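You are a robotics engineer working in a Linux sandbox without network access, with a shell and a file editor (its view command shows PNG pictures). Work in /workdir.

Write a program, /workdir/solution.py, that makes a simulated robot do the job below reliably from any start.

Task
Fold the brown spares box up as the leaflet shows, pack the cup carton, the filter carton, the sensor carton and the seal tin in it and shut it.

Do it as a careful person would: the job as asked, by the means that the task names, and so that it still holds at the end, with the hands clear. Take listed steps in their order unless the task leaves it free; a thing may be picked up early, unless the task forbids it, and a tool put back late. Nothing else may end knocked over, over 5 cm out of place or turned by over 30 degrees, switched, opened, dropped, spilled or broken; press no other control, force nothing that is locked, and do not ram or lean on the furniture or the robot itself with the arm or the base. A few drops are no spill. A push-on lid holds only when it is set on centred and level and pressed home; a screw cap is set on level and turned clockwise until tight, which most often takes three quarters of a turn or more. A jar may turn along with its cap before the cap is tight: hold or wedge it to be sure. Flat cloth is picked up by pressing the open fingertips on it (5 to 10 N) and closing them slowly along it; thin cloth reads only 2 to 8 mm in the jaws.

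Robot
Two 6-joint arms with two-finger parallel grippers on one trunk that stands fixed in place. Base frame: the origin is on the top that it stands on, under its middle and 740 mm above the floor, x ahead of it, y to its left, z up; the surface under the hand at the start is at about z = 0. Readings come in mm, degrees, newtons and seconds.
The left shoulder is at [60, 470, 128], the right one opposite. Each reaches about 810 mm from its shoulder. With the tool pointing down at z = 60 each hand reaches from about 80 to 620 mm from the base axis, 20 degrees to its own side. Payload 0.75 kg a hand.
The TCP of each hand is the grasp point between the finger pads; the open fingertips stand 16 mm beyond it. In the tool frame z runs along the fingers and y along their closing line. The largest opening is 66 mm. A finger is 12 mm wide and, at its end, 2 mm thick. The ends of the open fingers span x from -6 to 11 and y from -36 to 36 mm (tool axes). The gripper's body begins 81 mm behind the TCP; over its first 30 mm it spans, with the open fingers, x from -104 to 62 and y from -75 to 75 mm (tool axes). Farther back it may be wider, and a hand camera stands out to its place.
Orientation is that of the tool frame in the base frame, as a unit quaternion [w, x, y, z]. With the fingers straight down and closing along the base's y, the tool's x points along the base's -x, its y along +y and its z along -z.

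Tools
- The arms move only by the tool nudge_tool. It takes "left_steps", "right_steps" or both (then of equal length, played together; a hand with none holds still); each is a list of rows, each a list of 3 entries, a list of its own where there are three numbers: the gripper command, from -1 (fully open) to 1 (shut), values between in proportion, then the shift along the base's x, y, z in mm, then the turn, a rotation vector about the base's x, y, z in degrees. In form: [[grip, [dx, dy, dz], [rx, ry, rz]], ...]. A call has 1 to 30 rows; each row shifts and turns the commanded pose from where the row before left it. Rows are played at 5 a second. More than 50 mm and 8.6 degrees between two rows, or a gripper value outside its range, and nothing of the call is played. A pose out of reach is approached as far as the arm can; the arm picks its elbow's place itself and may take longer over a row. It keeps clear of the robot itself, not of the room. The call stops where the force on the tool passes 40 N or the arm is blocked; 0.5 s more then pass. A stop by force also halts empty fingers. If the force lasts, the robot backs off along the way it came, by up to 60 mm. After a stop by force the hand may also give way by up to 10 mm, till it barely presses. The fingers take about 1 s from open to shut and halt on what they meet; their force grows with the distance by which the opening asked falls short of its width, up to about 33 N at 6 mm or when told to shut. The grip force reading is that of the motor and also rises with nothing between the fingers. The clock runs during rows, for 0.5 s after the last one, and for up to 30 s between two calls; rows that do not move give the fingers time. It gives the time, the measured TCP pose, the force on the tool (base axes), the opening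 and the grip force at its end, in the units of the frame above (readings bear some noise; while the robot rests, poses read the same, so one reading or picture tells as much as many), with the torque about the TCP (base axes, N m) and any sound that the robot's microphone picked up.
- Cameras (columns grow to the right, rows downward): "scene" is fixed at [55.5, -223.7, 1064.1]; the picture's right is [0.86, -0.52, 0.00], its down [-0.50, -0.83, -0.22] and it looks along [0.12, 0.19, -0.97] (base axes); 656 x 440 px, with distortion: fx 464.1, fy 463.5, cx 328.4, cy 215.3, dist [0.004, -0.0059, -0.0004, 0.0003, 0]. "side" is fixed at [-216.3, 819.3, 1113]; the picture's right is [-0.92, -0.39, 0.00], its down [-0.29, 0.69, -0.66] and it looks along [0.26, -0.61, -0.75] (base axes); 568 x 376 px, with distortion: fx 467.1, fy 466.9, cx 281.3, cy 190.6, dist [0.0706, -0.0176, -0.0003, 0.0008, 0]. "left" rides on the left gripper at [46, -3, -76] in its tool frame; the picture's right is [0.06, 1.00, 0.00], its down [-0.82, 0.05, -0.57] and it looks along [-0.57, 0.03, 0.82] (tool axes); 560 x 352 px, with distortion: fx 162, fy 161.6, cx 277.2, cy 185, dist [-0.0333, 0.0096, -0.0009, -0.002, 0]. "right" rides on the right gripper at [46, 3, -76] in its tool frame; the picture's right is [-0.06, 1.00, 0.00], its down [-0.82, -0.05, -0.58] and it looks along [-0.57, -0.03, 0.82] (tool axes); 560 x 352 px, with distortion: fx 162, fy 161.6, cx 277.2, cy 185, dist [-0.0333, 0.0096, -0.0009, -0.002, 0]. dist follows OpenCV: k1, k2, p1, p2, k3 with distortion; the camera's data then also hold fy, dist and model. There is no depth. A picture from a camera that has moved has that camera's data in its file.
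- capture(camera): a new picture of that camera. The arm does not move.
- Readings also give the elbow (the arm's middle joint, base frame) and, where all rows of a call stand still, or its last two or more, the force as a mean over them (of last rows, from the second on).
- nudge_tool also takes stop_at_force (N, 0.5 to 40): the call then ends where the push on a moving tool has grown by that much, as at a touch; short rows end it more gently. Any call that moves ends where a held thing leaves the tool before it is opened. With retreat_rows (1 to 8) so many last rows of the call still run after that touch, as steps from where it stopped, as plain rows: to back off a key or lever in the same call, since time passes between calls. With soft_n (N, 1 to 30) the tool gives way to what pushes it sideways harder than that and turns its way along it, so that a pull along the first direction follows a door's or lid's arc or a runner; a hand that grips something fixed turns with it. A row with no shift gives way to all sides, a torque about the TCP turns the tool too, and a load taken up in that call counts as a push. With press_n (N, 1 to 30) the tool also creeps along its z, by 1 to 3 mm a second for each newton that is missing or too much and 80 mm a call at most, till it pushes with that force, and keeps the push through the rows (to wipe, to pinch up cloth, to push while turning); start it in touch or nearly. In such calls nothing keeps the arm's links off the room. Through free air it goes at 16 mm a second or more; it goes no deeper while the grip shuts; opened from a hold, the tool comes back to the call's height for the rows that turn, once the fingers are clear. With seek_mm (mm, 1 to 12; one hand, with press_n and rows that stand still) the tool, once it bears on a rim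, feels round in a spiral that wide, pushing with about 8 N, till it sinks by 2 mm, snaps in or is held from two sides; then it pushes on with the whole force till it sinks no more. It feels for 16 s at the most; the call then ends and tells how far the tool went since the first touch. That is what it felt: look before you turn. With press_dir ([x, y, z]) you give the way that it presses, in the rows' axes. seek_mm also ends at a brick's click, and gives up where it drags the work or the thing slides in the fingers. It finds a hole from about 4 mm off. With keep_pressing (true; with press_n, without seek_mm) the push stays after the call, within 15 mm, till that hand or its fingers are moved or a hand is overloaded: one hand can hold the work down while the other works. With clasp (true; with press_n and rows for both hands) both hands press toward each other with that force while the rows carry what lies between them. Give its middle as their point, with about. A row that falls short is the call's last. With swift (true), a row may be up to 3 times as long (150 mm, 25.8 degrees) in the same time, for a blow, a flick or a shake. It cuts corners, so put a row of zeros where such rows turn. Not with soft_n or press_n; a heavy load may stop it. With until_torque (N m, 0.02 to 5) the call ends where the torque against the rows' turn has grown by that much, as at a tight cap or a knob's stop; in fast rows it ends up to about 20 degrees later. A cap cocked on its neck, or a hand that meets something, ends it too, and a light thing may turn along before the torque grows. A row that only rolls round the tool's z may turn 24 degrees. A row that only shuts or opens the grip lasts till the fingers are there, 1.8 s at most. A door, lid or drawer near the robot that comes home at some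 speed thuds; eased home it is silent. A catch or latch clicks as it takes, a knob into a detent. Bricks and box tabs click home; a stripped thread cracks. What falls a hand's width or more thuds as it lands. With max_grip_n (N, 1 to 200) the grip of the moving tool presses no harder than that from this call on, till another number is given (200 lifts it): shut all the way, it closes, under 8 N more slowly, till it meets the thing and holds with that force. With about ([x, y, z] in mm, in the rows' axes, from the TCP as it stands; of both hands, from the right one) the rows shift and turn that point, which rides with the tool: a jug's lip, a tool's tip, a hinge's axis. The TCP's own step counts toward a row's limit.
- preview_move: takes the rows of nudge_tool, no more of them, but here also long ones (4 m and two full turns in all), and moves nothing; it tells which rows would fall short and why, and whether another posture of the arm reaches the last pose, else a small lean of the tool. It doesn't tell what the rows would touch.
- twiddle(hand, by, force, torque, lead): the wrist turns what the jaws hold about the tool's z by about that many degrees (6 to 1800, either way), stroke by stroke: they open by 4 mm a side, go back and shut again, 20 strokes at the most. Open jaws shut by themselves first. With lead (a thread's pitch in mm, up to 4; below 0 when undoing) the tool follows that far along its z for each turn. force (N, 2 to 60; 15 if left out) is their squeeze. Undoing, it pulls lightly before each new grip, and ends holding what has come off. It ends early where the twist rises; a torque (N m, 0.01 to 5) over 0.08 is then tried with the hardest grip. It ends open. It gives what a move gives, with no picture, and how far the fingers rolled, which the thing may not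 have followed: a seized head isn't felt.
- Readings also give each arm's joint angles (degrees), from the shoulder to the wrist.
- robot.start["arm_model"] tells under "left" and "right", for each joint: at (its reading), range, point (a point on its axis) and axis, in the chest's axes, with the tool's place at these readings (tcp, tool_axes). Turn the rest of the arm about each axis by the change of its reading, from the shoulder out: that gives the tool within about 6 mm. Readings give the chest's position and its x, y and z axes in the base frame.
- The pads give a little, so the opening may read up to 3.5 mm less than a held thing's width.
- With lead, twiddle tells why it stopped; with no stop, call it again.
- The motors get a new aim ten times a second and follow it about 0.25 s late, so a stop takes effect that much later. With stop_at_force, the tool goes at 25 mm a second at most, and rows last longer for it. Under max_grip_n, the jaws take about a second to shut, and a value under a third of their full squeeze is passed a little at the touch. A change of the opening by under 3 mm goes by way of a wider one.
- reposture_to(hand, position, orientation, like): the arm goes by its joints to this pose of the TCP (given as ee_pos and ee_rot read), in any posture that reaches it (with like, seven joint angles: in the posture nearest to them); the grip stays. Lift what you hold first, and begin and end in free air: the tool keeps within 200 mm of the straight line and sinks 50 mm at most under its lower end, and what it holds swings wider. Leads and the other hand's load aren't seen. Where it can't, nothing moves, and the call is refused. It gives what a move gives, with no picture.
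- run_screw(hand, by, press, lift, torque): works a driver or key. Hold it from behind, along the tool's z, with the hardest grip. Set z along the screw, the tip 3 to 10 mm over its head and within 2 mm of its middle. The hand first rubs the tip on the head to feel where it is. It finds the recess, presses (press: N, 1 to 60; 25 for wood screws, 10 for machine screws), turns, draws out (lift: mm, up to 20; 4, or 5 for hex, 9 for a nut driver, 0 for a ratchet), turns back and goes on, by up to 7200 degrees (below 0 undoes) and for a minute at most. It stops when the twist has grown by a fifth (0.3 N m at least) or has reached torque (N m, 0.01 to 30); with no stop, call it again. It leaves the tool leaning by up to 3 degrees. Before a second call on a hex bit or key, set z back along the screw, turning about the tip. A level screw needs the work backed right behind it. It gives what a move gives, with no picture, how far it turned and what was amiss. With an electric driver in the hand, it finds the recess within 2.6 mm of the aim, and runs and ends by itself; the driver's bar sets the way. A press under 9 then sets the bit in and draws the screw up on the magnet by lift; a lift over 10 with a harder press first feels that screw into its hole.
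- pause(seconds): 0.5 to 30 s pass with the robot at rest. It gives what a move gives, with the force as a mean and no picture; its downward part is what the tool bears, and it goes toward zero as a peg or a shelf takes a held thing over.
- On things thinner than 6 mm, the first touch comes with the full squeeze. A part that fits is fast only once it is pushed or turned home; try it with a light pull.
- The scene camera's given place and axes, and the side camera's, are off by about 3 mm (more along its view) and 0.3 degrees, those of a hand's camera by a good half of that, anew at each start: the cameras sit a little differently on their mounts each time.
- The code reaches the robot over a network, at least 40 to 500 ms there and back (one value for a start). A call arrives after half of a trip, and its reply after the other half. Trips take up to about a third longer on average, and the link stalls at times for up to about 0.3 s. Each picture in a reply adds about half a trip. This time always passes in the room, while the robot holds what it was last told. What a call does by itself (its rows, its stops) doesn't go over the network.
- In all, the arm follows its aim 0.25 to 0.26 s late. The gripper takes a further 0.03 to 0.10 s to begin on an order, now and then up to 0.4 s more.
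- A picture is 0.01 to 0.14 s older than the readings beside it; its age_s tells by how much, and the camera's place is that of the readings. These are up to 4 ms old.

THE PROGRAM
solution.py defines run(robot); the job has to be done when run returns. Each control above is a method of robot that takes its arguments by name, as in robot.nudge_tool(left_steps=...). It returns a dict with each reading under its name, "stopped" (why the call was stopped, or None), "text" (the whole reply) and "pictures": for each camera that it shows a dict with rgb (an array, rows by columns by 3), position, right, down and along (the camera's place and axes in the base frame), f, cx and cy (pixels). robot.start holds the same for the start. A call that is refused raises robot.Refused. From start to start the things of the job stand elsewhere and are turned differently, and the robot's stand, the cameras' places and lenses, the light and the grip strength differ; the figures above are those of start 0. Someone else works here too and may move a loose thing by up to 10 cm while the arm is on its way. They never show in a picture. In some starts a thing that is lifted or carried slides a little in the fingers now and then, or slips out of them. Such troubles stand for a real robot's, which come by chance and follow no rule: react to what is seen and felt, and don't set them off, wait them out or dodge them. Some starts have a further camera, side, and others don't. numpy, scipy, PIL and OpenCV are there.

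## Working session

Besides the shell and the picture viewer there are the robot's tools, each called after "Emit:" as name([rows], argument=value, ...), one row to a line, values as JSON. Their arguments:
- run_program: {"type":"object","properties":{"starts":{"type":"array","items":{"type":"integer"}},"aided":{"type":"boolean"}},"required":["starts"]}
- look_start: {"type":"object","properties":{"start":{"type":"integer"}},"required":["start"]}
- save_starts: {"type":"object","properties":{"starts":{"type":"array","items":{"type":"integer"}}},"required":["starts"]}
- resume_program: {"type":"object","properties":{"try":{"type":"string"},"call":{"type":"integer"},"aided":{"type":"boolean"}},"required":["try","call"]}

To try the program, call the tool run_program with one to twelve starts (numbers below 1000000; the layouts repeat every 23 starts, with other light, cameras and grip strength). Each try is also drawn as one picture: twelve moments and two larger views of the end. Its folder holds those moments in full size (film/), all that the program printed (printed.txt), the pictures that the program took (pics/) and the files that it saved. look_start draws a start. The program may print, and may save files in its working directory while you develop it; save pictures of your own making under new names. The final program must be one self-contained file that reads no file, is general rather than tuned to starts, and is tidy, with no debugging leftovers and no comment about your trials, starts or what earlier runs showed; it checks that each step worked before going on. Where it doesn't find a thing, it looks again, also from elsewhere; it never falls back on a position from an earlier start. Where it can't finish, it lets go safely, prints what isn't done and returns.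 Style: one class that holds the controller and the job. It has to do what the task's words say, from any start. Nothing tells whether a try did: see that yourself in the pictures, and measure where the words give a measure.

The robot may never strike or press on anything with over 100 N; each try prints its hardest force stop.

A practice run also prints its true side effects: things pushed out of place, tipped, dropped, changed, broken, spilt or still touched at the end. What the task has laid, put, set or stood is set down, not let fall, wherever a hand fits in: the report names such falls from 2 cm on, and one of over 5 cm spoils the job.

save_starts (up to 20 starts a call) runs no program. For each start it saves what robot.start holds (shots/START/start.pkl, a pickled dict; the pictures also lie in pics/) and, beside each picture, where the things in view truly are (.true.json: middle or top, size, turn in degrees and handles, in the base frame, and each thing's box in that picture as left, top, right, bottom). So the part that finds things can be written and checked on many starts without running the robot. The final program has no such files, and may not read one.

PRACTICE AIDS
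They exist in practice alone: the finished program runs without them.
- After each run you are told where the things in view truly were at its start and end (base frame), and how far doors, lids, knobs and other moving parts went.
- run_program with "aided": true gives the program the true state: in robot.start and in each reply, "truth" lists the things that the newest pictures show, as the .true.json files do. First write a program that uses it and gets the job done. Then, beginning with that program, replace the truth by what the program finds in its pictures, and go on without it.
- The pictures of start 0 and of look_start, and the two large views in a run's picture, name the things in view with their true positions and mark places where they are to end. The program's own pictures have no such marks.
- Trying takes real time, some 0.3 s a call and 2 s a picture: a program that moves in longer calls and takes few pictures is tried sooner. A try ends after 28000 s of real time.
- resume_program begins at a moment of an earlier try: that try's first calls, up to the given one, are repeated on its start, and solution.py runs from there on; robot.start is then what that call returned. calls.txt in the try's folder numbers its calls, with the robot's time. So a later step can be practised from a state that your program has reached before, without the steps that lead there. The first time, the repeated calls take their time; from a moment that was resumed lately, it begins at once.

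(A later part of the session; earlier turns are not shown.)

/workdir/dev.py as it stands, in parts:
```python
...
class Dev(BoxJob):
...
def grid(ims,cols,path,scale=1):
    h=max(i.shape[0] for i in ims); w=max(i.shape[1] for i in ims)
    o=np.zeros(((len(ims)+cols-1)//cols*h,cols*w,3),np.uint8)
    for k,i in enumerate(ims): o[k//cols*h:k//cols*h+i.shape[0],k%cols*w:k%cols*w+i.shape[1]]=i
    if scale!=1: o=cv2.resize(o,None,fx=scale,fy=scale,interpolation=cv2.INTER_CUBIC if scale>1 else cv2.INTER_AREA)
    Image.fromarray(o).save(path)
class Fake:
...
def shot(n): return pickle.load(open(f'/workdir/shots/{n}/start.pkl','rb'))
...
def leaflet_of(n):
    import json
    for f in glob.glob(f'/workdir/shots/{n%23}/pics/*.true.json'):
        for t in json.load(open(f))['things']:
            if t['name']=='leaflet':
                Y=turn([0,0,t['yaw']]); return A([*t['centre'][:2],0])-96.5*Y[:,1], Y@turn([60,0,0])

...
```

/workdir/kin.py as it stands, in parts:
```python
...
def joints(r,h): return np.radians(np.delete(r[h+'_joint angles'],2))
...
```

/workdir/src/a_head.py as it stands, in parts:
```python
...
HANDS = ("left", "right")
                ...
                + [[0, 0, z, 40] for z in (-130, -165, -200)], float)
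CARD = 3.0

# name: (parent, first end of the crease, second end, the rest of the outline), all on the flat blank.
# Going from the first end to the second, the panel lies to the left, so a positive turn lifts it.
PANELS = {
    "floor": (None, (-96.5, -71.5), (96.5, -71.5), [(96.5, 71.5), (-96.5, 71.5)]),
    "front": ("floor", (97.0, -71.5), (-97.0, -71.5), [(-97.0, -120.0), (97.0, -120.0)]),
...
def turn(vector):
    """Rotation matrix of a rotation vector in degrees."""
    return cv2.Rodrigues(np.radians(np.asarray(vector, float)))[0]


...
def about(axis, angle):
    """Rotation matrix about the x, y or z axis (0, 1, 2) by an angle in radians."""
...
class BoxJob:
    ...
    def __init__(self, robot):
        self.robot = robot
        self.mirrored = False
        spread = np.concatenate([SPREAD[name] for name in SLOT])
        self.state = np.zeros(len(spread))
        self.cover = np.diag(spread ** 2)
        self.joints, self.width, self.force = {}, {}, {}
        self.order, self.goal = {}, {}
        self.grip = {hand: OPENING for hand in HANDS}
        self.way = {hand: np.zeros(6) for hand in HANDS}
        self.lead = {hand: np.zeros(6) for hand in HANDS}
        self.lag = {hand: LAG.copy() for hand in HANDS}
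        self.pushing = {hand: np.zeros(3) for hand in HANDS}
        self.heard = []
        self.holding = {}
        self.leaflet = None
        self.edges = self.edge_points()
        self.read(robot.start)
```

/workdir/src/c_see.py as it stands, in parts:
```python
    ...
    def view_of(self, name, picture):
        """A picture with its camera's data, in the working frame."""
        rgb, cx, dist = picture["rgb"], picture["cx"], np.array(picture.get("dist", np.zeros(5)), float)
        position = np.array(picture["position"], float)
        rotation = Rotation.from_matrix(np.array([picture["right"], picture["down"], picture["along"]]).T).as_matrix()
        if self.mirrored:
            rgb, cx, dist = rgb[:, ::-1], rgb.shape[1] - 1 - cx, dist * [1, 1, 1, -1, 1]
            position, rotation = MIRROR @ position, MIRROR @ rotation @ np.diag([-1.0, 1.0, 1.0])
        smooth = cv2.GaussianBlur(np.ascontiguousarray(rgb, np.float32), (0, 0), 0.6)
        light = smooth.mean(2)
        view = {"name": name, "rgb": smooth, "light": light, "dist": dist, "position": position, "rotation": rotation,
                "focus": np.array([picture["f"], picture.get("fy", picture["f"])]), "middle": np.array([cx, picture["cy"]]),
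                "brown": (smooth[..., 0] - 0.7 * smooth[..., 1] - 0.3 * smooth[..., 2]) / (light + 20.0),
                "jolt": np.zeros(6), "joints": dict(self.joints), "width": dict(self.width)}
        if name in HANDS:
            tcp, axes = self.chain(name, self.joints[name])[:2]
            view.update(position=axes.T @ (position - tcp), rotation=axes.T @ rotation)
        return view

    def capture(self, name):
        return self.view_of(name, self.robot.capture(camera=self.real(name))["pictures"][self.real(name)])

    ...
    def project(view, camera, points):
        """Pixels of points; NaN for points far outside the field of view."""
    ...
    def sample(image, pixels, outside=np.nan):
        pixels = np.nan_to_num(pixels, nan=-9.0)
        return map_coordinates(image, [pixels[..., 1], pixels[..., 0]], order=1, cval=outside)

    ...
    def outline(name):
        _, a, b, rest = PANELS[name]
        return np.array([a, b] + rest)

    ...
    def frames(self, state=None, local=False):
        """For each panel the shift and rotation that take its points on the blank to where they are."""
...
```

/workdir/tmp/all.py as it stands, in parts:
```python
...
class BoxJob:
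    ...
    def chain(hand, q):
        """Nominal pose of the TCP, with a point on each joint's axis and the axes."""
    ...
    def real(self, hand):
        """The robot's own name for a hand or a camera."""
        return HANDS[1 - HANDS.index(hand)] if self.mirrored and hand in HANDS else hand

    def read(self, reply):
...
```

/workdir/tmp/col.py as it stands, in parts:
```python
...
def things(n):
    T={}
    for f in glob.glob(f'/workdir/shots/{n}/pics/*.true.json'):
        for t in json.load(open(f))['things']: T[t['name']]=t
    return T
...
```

View /workdir/tmp/a.png

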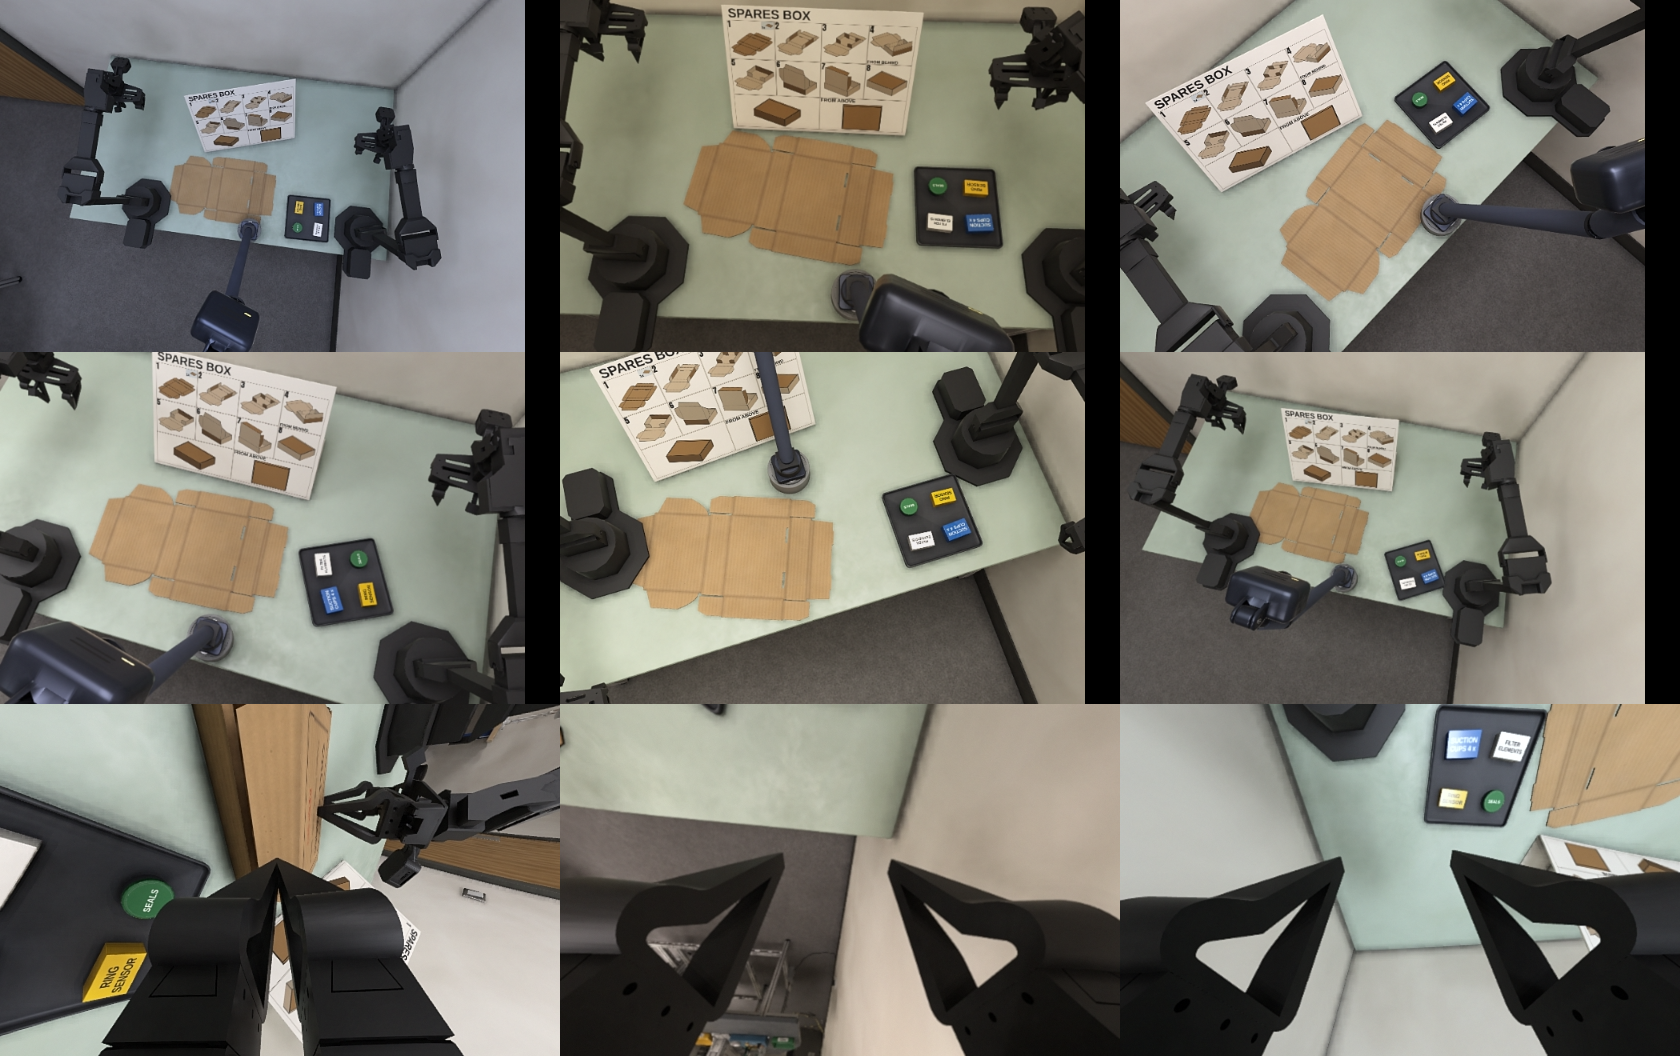

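```bash
cd /workdir; python3 - <<'E'
s=open('src/c_see.py').read()
old=s[s.index('        smooth = cv2.GaussianBlur'):s.index('    def capture(self')]
new='''        view = {"name": name, "dist": dist, "position": position, "rotation": rotation, "jolt": np.zeros(6),
                "focus": np.array([picture["f"], picture.get("fy", picture["f"])]), "middle": np.array([cx, picture["cy"]]),
                "joints": dict(self.joints)}
        if name in HANDS:
            tcp, axes = self.chain(name, self.joints[name])[:2]
            view.update(position=axes.T @ (position - tcp), rotation=axes.T @ rotation)
        rgb = cv2.GaussianBlur(np.ascontiguousarray(rgb, np.float32), (0, 0), 0.6)
        rgb = rgb * self.gain(view, rgb)
        light = rgb.mean(2)
        red, green = (rgb[..., 0] - rgb[..., 1]) / (light + 20.0), (rgb[..., 1] - rgb[..., 2]) / (light + 20.0)
        brown = red + 0.3 * green
        card = 1.0 * ((brown > 0.16) & (light > 40.0)) - 1.0 * ((brown < 0.12) & (light > 115.0))
        view.update(rgb=rgb, light=light, red=red, green=green, brown=brown, card=card)
        return view

    def gain(self, view, rgb):
        """Gains that give the table its usual colour, from the first picture of this camera that shows enough of it."""
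        name = self.real(view["name"])
        if name not in self.gains:
            pixels = self.project(view, self.camera(view), np.array(list(product(range(0, 340, 8), range(-400, 400, 8), [0.0]))))
            colours = np.stack([self.sample(rgb[..., band], pixels, 0.0) for band in range(3)], 1)
            colours = colours[colours.mean(1) > max(70.0, 0.7 * np.percentile(colours.mean(1), 95))]
            if len(colours) < 300:
                return 1.0
            order = np.argsort(colours[:, 0] / colours[:, 1])
            self.gains[name] = TABLE / np.median(colours[order[len(order) // 20:len(order) // 4]], 0)
        return self.gains[name]

'''
s=s.replace(old,new)
open('src/c_see.py','w').write(s)
s=open('src/a_head.py').read()
s=s.replace('''CARD = 3.0
''','''CARD = 3.0
TABLE = np.array([175.0, 184.0, 168.0])
SPARES = {"cup carton": (56.0, 38.0, 22.0), "sensor carton": (52.0, 32.0, 20.0),
          "filter carton": (54.0, 34.0, 20.0), "seal tin": (42.0, 42.0, 19.0)}
TRAY = 4.0
''').replace('''        self.leaflet = None
''','''        self.gains = {}
        self.leaflet = None
        self.spares = {}
''')
open('src/a_head.py','w').write(s)
E
cat > src/c_zfind.py <<'E'

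    # ------------------------------------------------------------------ finding things

    def locate(self, views, evidence, solids, near, reach, yaws, grain):
        """Where on the table, within reach of a point, solids cover most evidence: (share of a full match, x, y, yaw).

        Solids are (weight, corners) and are painted one over the other as the cameras would see them."""
        def shadows(eye, yaw):
            for weight, corners in solids:
                points = corners @ about(2, np.radians(yaw)).T + [*near, 0.0]
                yield weight, eye[:2] + (points - eye)[:, :2] * eye[2] / np.maximum(eye[2] - points[:, 2:], 0.3 * eye[2]) - near

        scores, full = 0.0, 0.0
        for view, image in zip(views, evidence):
            camera = self.camera(view)
            half = int(max(np.abs(shadow).max() for yaw in yaws for _, shadow in shadows(camera[0], yaw)) / grain) + 2
            axis = grain * np.arange(-half - int(reach / grain), half + int(reach / grain) + 1)
            ground = np.stack(np.meshgrid(near[0] + axis, near[1] + axis, [0.0]), -1)[:, :, 0]
            plan = self.sample(image, self.project(view, camera, ground), 0.0).astype(np.float32)
            stamps = np.zeros((len(yaws), 2 * half + 1, 2 * half + 1), np.float32)
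            for stamp, yaw in zip(stamps, yaws):
                for weight, shadow in shadows(camera[0], yaw):
                    cv2.fillConvexPoly(stamp, cv2.convexHull(np.int32(16 * (shadow / grain + half))), weight, shift=4)
            scores = scores + np.array([cv2.matchTemplate(plan, stamp, cv2.TM_CCORR) for stamp in stamps])
            full = full + np.abs(stamps).sum((1, 2))[:, None, None]
        scores = scores / full
        turned, row, column = np.unravel_index(scores.argmax(), scores.shape)
        return (float(scores.max()), *(near + grain * (np.array([column, row]) - int(reach / grain))), yaws[turned])

    def find_box(self, views):
        """Looks for the box, in the shape that it is thought to have, all over the table."""
        panels = [shift + np.array([[*corner, z] for corner in self.outline(name) for z in (0.0, CARD)]) @ rotation.T
                  for name, (shift, rotation) in self.frames(local=True).items()]
        ring = np.array([[-14.0, -14.0, 0.0], [14.0, -14.0, 0.0], [14.0, 14.0, 0.0], [-14.0, 14.0, 0.0]])
        solids = [(-1.0, (panel[:, None] + ring).reshape(-1, 3)) for panel in panels] + [(1.0, panel) for panel in panels]
        evidence = [view["card"] for view in views]
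        _, x, y, yaw = self.locate(views, evidence, solids, np.array([180.0, 0.0]), 260.0, np.arange(-180, 180, 5), 5.0)
        share, *pose = self.locate(views, evidence, solids, np.array([x, y]), 30.0, yaw + np.arange(-6, 7), 2.0)
        return share, np.array(pose)

    def find_leaflet(self, views):
        """Finds the foot of the leaflet, a white board that leans back by 30 degrees."""
        def board(half, low, high):
            return np.array([[x, y, 0.0] for x in (-half, half) for y in (low, high)]) @ turn([60, 0, 0]).T

        front = np.array([[x, y, 0.0] for x in (-235.0, 235.0) for y in (-25.0, 0.0)])
        solids = [(-1.0, np.vstack([front, board(235.0, 0.0, 150.0)])), (1.0, board(210.0, 0.0, 150.0)), (0.3, board(190.0, 20.0, 150.0))]
        evidence = [(view["light"] > 110.0) * np.where(view["brown"] > 0.14, -0.3, np.clip((view["red"] + 0.01) / 0.02, -1.0, 1.0))
                    for view in views]
        _, x, y, yaw = self.locate(views, evidence, solids, np.array([150.0, 0.0]), 340.0, np.arange(-180, 180, 5), 6.0)
        share, x, y, yaw = self.locate(views, evidence, solids, np.array([x, y]), 50.0, yaw + np.arange(-6, 7), 2.5)
        if share > 0.15:
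            self.leaflet = (np.array([x, y, 0.0]), turn([0, 0, yaw]) @ turn([60, 0, 0]))
        return share

    @staticmethod
    def colour_of(name, view):
        """For each pixel how much it looks like a spare, from -1 to 1."""
        red, green, light = view["red"], view["green"], view["light"]
        if name == "filter carton":
            return np.clip(np.minimum.reduce([(light - 110.0) / 25.0, (red + 0.015) / 0.015, (0.12 - red) / 0.03, (0.15 - green) / 0.03]), -1.0, 1.0)
        likeness = {"cup carton": -red - green - 0.2, "seal tin": np.minimum(-red - 0.17, green + 0.05),
                    "sensor carton": np.minimum(green - 0.42, red + 0.1)}[name]
        return np.maximum(np.clip(likeness / 0.05, -1.0, 1.0), np.clip((light - 215.0) / 20.0, -1.0, 0.3))

    def find_spare(self, name, views, near, reach):
        """Looks for a spare near a point: (share of a full match, middle, yaw, size as it lies)."""
        def solid(size, margin):
            if name == "seal tin":
                plan = [(size[0] / 2 + margin) * np.array([np.cos(a), np.sin(a)]) for a in np.radians(range(0, 360, 20))]
            else:
                plan = [(np.array(size[:2]) / 2 + margin) * corner for corner in product((-1, 1), (-1, 1))]
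            return np.array([[*corner, z] for corner in plan for z in (TRAY, TRAY + size[2])])

        evidence, size = [self.colour_of(name, view) for view in views], SPARES[name]
        solids = [(-0.6, solid(size, 7.0)), (1.0, solid(size, 0.0))]
        _, x, y, yaw = self.locate(views, evidence, solids, near, reach, [0] if name == "seal tin" else np.arange(0, 180, 15), 3.0)
        for _ in range(2):
            share, x, y, yaw = self.locate(views, evidence, solids, np.array([x, y]), 14.0,
                                           [0] if name == "seal tin" else yaw + np.arange(-12, 13, 2), 1.0)
        return share, np.array([x, y]), yaw
E
cat > tmp/t1.py <<'E'
import sys; sys.path.insert(0,'/workdir'); sys.path.insert(0,'/workdir/tmp')
from dev import *
from col import things
for n in range(23):
    st=shot(n); j=Dev(Fake(st),False); T=things(n); t0=time.time()
    V=[j.view_of(c,st['pictures'][c]) for c in ('scene',)]
    sh,p=j.find_box(V); b=T['brown spares box']
    out=f"{n} box {sh:.2f} {p[:2]-b['centre'][:2]} {(p[2]-b['yaw']+180)%360-180:.0f}"
    sh=j.find_leaflet(V); L=leaflet_of(n); out+=f" leaf {sh:.2f}"
    if j.leaflet: 
        yaw=np.degrees(np.arctan2(j.leaflet[1][1,0],j.leaflet[1][0,0]))
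        out+= f" {(j.leaflet[0]-L[0])[:2].round()} {yaw-T['leaflet']['yaw']:.0f}" if L else f" AT {j.leaflet[0][:2].round()} {yaw:.0f}"
    for k in SPARES:
        sh,m,yaw=j.find_spare(k,V,A([180.,0]),480.); d=(yaw-T[k]['yaw']+90)%180-90
        out+=f" |{sh:.2f} {np.linalg.norm(m-T[k]['centre'][:2]):.0f} {d*(k!='seal tin'):.0f}"
    print(out,f'{time.time()-t0:.1f}s')
E
OMP_NUM_THREADS=1 python3 tmp/t1.py
```

```text
0 box 0.85 [ 2. -1.] -1 leaf 0.46 [ 2. -4.] 2 |0.80 3 -2 |0.90 3 -1 |0.67 327 22 |0.90 4 -0 0.6s
1 box 0.91 [ 1. -5.] 0 leaf 0.77 [ 2. -2.] 0 |0.74 4 -3 |0.80 3 3 |0.87 4 3 |0.85 3 -0 0.5s
2 box 0.92 [-4.  0.] 1 leaf 0.65 AT [ -94. -162.] 95 |0.76 9 -9 |0.89 10 0 |0.85 9 1 |0.87 10 0 0.5s
3 box 0.92 [ 6. -3.] 0 leaf 0.78 [ 8. -2.] 0 |0.87 6 2 |0.88 7 0 |0.70 432 -34 |0.90 6 0 0.5s
4 box 0.91 [-2.  0.] 0 leaf 0.53 [0. 1.] -1 |0.85 1 -3 |0.90 1 0 |0.72 2 2 |0.85 1 0 0.5s
5 box 0.91 [-7. -3.] 0 leaf 0.74 AT [-102. -114.] 94 |0.91 8 -2 |0.91 7 1 |0.72 428 11 |0.87 8 -0 0.5s
6 box 0.88 [-3.  0.] 0 leaf 0.76 [-2.  0.] 0 |0.83 3 1 |0.04 679 -24 |0.89 3 1 |0.88 3 -0 0.5s
7 box 0.68 [ 5. -1.] 0 leaf 0.66 AT [ -70. -104.] 93 |0.87 2 0 |0.90 2 -1 |0.88 3 0 |0.89 3 0 0.6s
8 box 0.96 [6. 7.] 0 leaf 0.72 AT [397.  94.] -91 |0.91 10 1 |0.93 9 2 |0.80 10 0 |0.84 9 -0 0.7s
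9 box 0.95 [1. 2.] 0 leaf 0.77 [3. 2.] 0 |0.89 4 -1 |0.91 5 0 |0.71 528 4 |0.82 5 0 0.6s
10 box 0.94 [-4. -8.] 0 leaf 0.54 [ -2. -14.] 0 |0.65 7 1 |0.59 7 3 |0.91 7 0 |0.86 7 0 0.7s
11 box 0.91 [-8.  5.] 1 leaf 0.73 [-7.  6.] 0 |0.77 6 -6 |0.87 7 1 |0.89 7 1 |0.88 8 0 0.6s
12 box 0.96 [-1.  5.] 0 leaf 0.75 [1. 5.] 0 |0.82 3 -2 |0.89 3 0 |0.84 3 0 |0.89 3 0 0.6s
13 box 0.93 [-5. -2.] 0 leaf 0.78 [-2. -2.] -0 |0.88 2 -1 |0.89 3 1 |0.73 4 1 |0.85 3 -0 0.6s
14 box 0.93 [ 5. -5.] 0 leaf 0.75 [ 7. -2.] 0 |0.84 8 -1 |0.86 8 1 |0.90 10 1 |0.88 8 -0 0.5s
15 box 0.90 [ 1. -5.] 0 leaf 0.66 AT [ -96. -139.] 91 |0.80 5 1 |0.90 4 -1 |0.69 456 -3 |0.91 4 -0 0.5s
16 box 0.96 [ 3. -7.] 0 leaf 0.77 [ 4. -7.] 0 |0.88 5 -1 |0.93 6 -1 |0.85 7 1 |0.86 8 -0 0.5s
17 box 0.93 [ 1. -8.] 0 leaf 0.73 [ 4. -8.] 0 |0.85 7 -1 |0.87 8 -2 |0.80 5 -2 |0.87 6 -0 0.6s
18 box 0.86 [4. 5.] 0 leaf 0.46 [3. 5.] 0 |0.85 5 1 |0.19 573 73 |0.79 4 -1 |0.89 4 -0 0.6s
19 box 0.92 [-1. -4.] 0 leaf 0.71 AT [ -78. -164.] 90 |0.88 4 1 |0.90 4 0 |0.87 4 -2 |0.88 4 0 0.6s
20 box 0.66 [10.  1.] 0 leaf 0.64 [13. -2.] 0 |0.84 10 -2 |0.89 11 -1 |0.72 10 -1 |0.87 11 0 0.6s
21 box 0.95 [ 3. -2.] 0 leaf 0.77 [6. 0.] 0 |0.87 5 -1 |0.89 4 0 |0.87 4 0 |0.89 4 -0 0.6s
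22 box 0.70 [-1. -2.] 1 leaf 0.61 [-0. -1.] 0 |0.88 2 3 |0.90 2 1 |0.88 2 -1 |0.87 2 -0 0.6s
```

```bash
cd /workdir; cat > tmp/t2.py <<'E'
import sys; sys.path.insert(0,'/workdir'); sys.path.insert(0,'/workdir/tmp')
from dev import *
from col import things
ims=[]
for n,k in ((6,'sensor carton'),(18,'sensor carton'),(10,'sensor carton'),(0,'filter carton'),(3,'filter carton'),(9,'filter carton'),(5,'filter carton')):
    st=shot(n); j=Dev(Fake(st),False); T=things(n); v=j.view_of('scene',st['pictures']['scene']); e=j.colour_of(k,v)
    sh,m,yaw=j.find_spare(k,[v],A([180.,0]),480.); col=[]
    for P in (A(T[k]['centre']),A([*m,14])):
        p=j.project(v,j.camera(v),P).astype(int); sl=np.s_[max(p[1]-28,0):p[1]+28,max(p[0]-28,0):p[0]+28]
        col+=[cv2.resize(x[sl].clip(0,255).astype(np.uint8),(200,200),interpolation=0) for x in (v['rgb'],np.repeat(e[...,None]*127+128,3,2))]
        print(n,P.round(),v['rgb'][p[1]-2:p[1]+3,p[0]-2:p[0]+3].mean((0,1)).round(),end=' ')
    print(); ims.append(np.vstack(col))
grid(ims,7,'tmp/a.png')
E
python3 tmp/t2.py
```

```text
6 [ 130. -218.   14.] [200. 182. 124.] 6 [650. 219.  14.] [223. 216. 208.] 
18 [ 246. -197.   14.] [211. 195. 142.] 18 [659. 200.  14.] [225. 221. 213.] 
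10 [ 286. -226.   14.] [191. 174.  99.] 10 [ 282. -232.   14.] [188. 172.  98.] 
0 [ 108. -228.   14.] [226. 227. 231.] 0 [ 411. -106.   14.] [211. 206. 197.] 
3 [  49. -239.   14.] [199. 197. 193.] 3 [453. -85.  14.] [210. 204. 193.] 
9 [ 170. -216.   14.] [173. 175. 176.] 9 [344. 283.  14.] [216. 209. 195.] 
5 [254. 247.  14.] [187. 187. 189.] 5 [-133.   65.   14.] [196. 192. 182.] 
```

View /workdir/tmp/a.png

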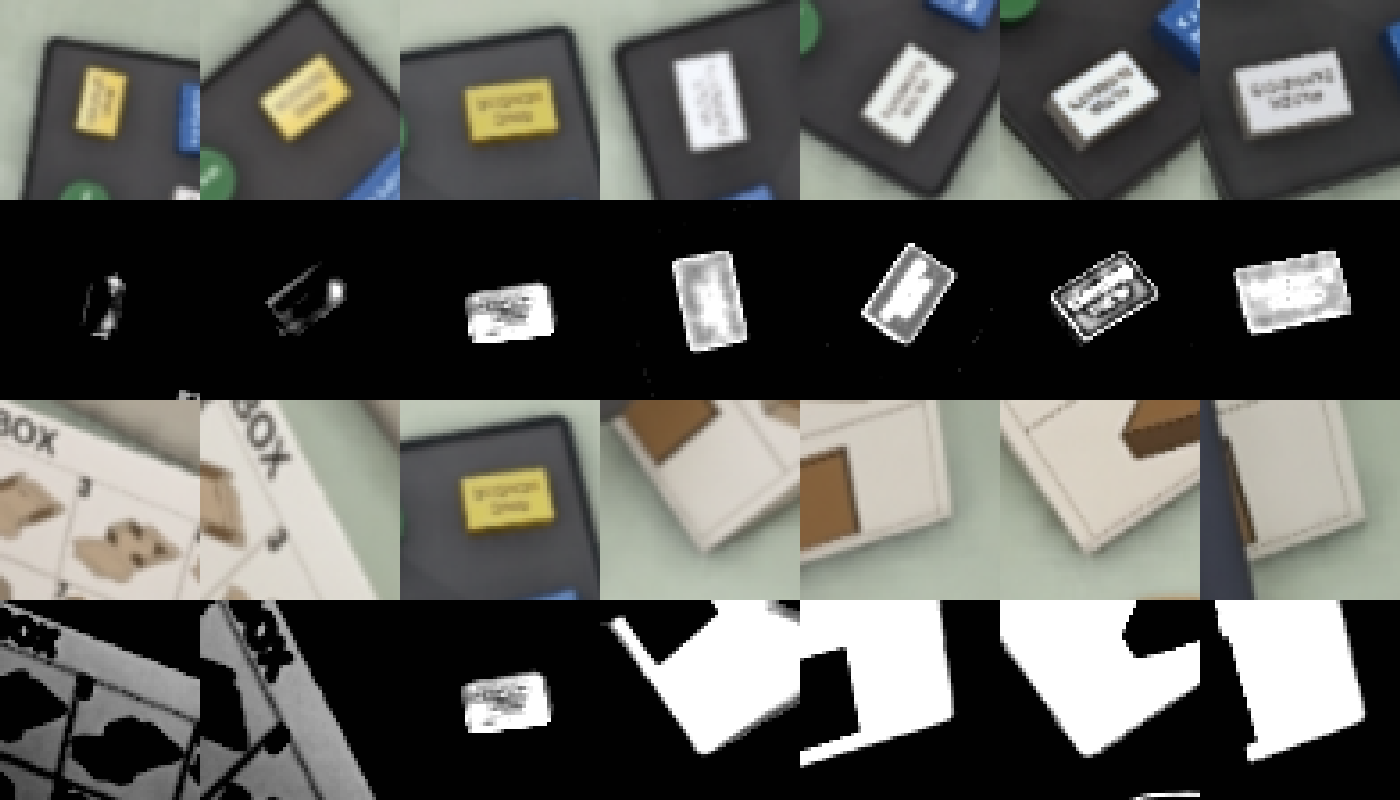

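```bash
cd /workdir; python3 - <<'E'
s=open('src/c_zfind.py').read()
old=s[s.index('        if name == "filter carton":'):s.index('    def find_spare')]
new='''        tests = {"cup carton": [(-red - green - 0.15) / 0.05],
                 "seal tin": [(-red - 0.15) / 0.05, (green + 0.05) / 0.05],
                 "sensor carton": [(green - 1.5 * red - 0.05) / 0.04, (green - 0.15) / 0.03, (red + 0.03) / 0.03],
                 "filter carton": [(light - 110.0) / 25.0, (red + 0.05) / 0.02, (red - green + 0.07) / 0.03, (0.07 - green) / 0.04]}
        return np.maximum(np.clip(np.min(tests[name], 0), -1.0, 1.0), np.clip((light - 210.0) / 20.0, -1.0, 0.3))

'''
s=s.replace(old,new).replace('solids = [(-0.6, solid(size, 7.0))','solids = [(-1.0, solid(size, 8.0))')
open('src/c_zfind.py','w').write(s)
E
OMP_NUM_THREADS=1 python3 tmp/t1.py | sed 's/^\([0-9]*\) [^|]*/\1 /' | paste - - 
```

```text
0 |0.67 3 -2 |0.75 4 3 |0.90 4 1 |0.89 4 -0 0.6s	1 |0.59 14 85 |0.73 4 1 |0.73 3 1 |0.79 3 -0 0.6s
2 |0.63 11 -15 |0.80 10 -4 |0.86 9 -1 |0.87 10 0 0.5s	3 |0.78 6 4 |0.77 7 4 |0.91 7 2 |0.89 6 0 0.5s
4 |0.73 2 -7 |0.78 1 -4 |0.75 2 2 |0.87 1 0 0.5s	5 |0.84 8 -2 |0.87 7 -1 |0.83 8 1 |0.89 8 -0 0.5s
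6 |0.71 3 4 |0.71 3 7 |0.89 3 1 |0.87 3 -0 0.6s	7 |0.77 3 -3 |0.87 3 -1 |0.89 3 0 |0.89 2 0 0.5s
8 |0.84 9 -3 |0.89 9 2 |0.83 10 0 |0.88 9 -0 0.6s	9 |0.81 3 -3 |0.83 6 -2 |0.79 5 2 |0.86 5 0 0.5s
10 |0.63 7 1 |0.84 6 2 |0.65 7 0 |0.87 7 0 0.6s	11 |0.61 6 -8 |0.70 6 -3 |0.89 7 1 |0.84 8 0 0.6s
12 |0.72 3 -6 |0.82 3 -4 |0.86 3 0 |0.90 3 0 0.6s	13 |0.79 2 -5 |0.89 3 -1 |0.76 4 1 |0.88 3 -0 0.6s
14 |0.72 8 3 |0.73 9 3 |0.90 10 1 |0.87 8 -0 0.6s	15 |0.81 5 1 |0.82 4 -3 |0.91 5 1 |0.92 4 -0 0.6s
16 |0.78 5 -1 |0.85 6 1 |0.86 7 1 |0.89 8 -0 0.5s	17 |0.76 7 -1 |0.79 7 0 |0.86 5 -2 |0.89 6 -0 0.6s
18 |0.75 5 5 |0.71 5 3 |0.91 4 -1 |0.86 4 -0 0.5s	19 |0.81 4 1 |0.81 4 -4 |0.88 4 0 |0.90 4 0 0.5s
20 |0.59 2 86 |0.77 12 1 |0.83 10 -1 |0.88 11 0 0.5s	21 |0.78 5 -1 |0.75 4 -2 |0.88 4 0 |0.89 4 -0 0.6s
22 |0.80 2 3 |0.87 2 1 |0.88 2 -1 |0.90 2 -0 0.5s	
```

```bash
cd /workdir; python3 - <<'E'
s=open('src/c_zfind.py').read()
old=s[s.index('        red, green, light = view'):s.index('                 "filter carton": [')]
new='''        light = view["light"]
        red, green = (view[band] * (light + 20.0) / 170.0 for band in ("red", "green"))
        tests = {"cup carton": [(-red - green - 0.21) / 0.1],
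                 "seal tin": [(-red - 0.14) / 0.05, (green + 0.05) / 0.05],
                 "sensor carton": [(green - 1.5 * red - 0.04) / 0.04, (green - 0.2) / 0.06, (red + 0.03) / 0.03],
'''
s=s.replace(old,new)
open('src/c_zfind.py','w').write(s)
E
OMP_NUM_THREADS=1 python3 tmp/t1.py | sed 's/^\([0-9]*\) [^|]*/\1 /' | paste - - 
```

```text
0 |0.89 3 0 |0.88 4 1 |0.90 4 1 |0.85 4 -0 0.7s	1 |0.83 3 -2 |0.86 3 1 |0.63 3 1 |0.83 3 -0 0.6s
2 |0.83 10 -1 |0.88 10 -2 |0.77 9 -1 |0.74 10 0 0.6s	3 |0.89 7 0 |0.87 7 0 |0.88 7 2 |0.82 6 0 0.6s
4 |0.85 1 0 |0.90 1 0 |0.73 2 2 |0.68 1 0 0.6s	5 |0.88 7 0 |0.91 8 -1 |0.83 8 1 |0.78 9 -0 0.7s
6 |0.87 4 1 |0.87 3 1 |0.89 3 1 |0.81 3 -0 0.8s	7 |0.89 2 0 |0.92 3 1 |0.81 3 0 |0.79 3 0 0.8s
8 |0.88 10 1 |0.92 9 2 |0.82 10 0 |0.75 9 -0 0.9s	9 |0.86 4 -1 |0.91 6 0 |0.76 5 2 |0.72 5 0 0.7s
10 |0.75 6 -1 |0.90 7 0 |0.48 7 0 |0.83 6 0 0.9s	11 |0.86 6 0 |0.86 7 -1 |0.89 7 1 |0.82 8 0 0.6s
12 |0.86 3 0 |0.90 3 -2 |0.84 3 0 |0.78 3 0 0.7s	13 |0.87 2 -1 |0.89 3 1 |0.66 4 1 |0.75 3 -0 0.7s
14 |0.89 9 -1 |0.87 9 1 |0.90 10 1 |0.83 8 -0 0.7s	15 |0.83 5 -1 |0.90 5 -1 |0.91 5 1 |0.85 4 -0 0.7s
16 |0.91 6 -1 |0.93 6 -1 |0.75 7 1 |0.76 8 -0 0.7s	17 |0.87 7 -1 |0.90 7 0 |0.86 5 -2 |0.77 7 -0 0.8s
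18 |0.90 5 1 |0.88 5 -1 |0.91 4 -1 |0.87 4 -0 0.7s	19 |0.89 3 -1 |0.90 4 0 |0.88 4 0 |0.78 4 0 0.7s
20 |0.85 11 -2 |0.89 11 1 |0.83 10 -1 |0.77 11 0 0.7s	21 |0.89 6 -1 |0.89 5 -2 |0.88 4 0 |0.82 5 -0 0.7s
22 |0.91 3 1 |0.91 2 1 |0.75 2 -1 |0.80 3 -0 0.7s	
```

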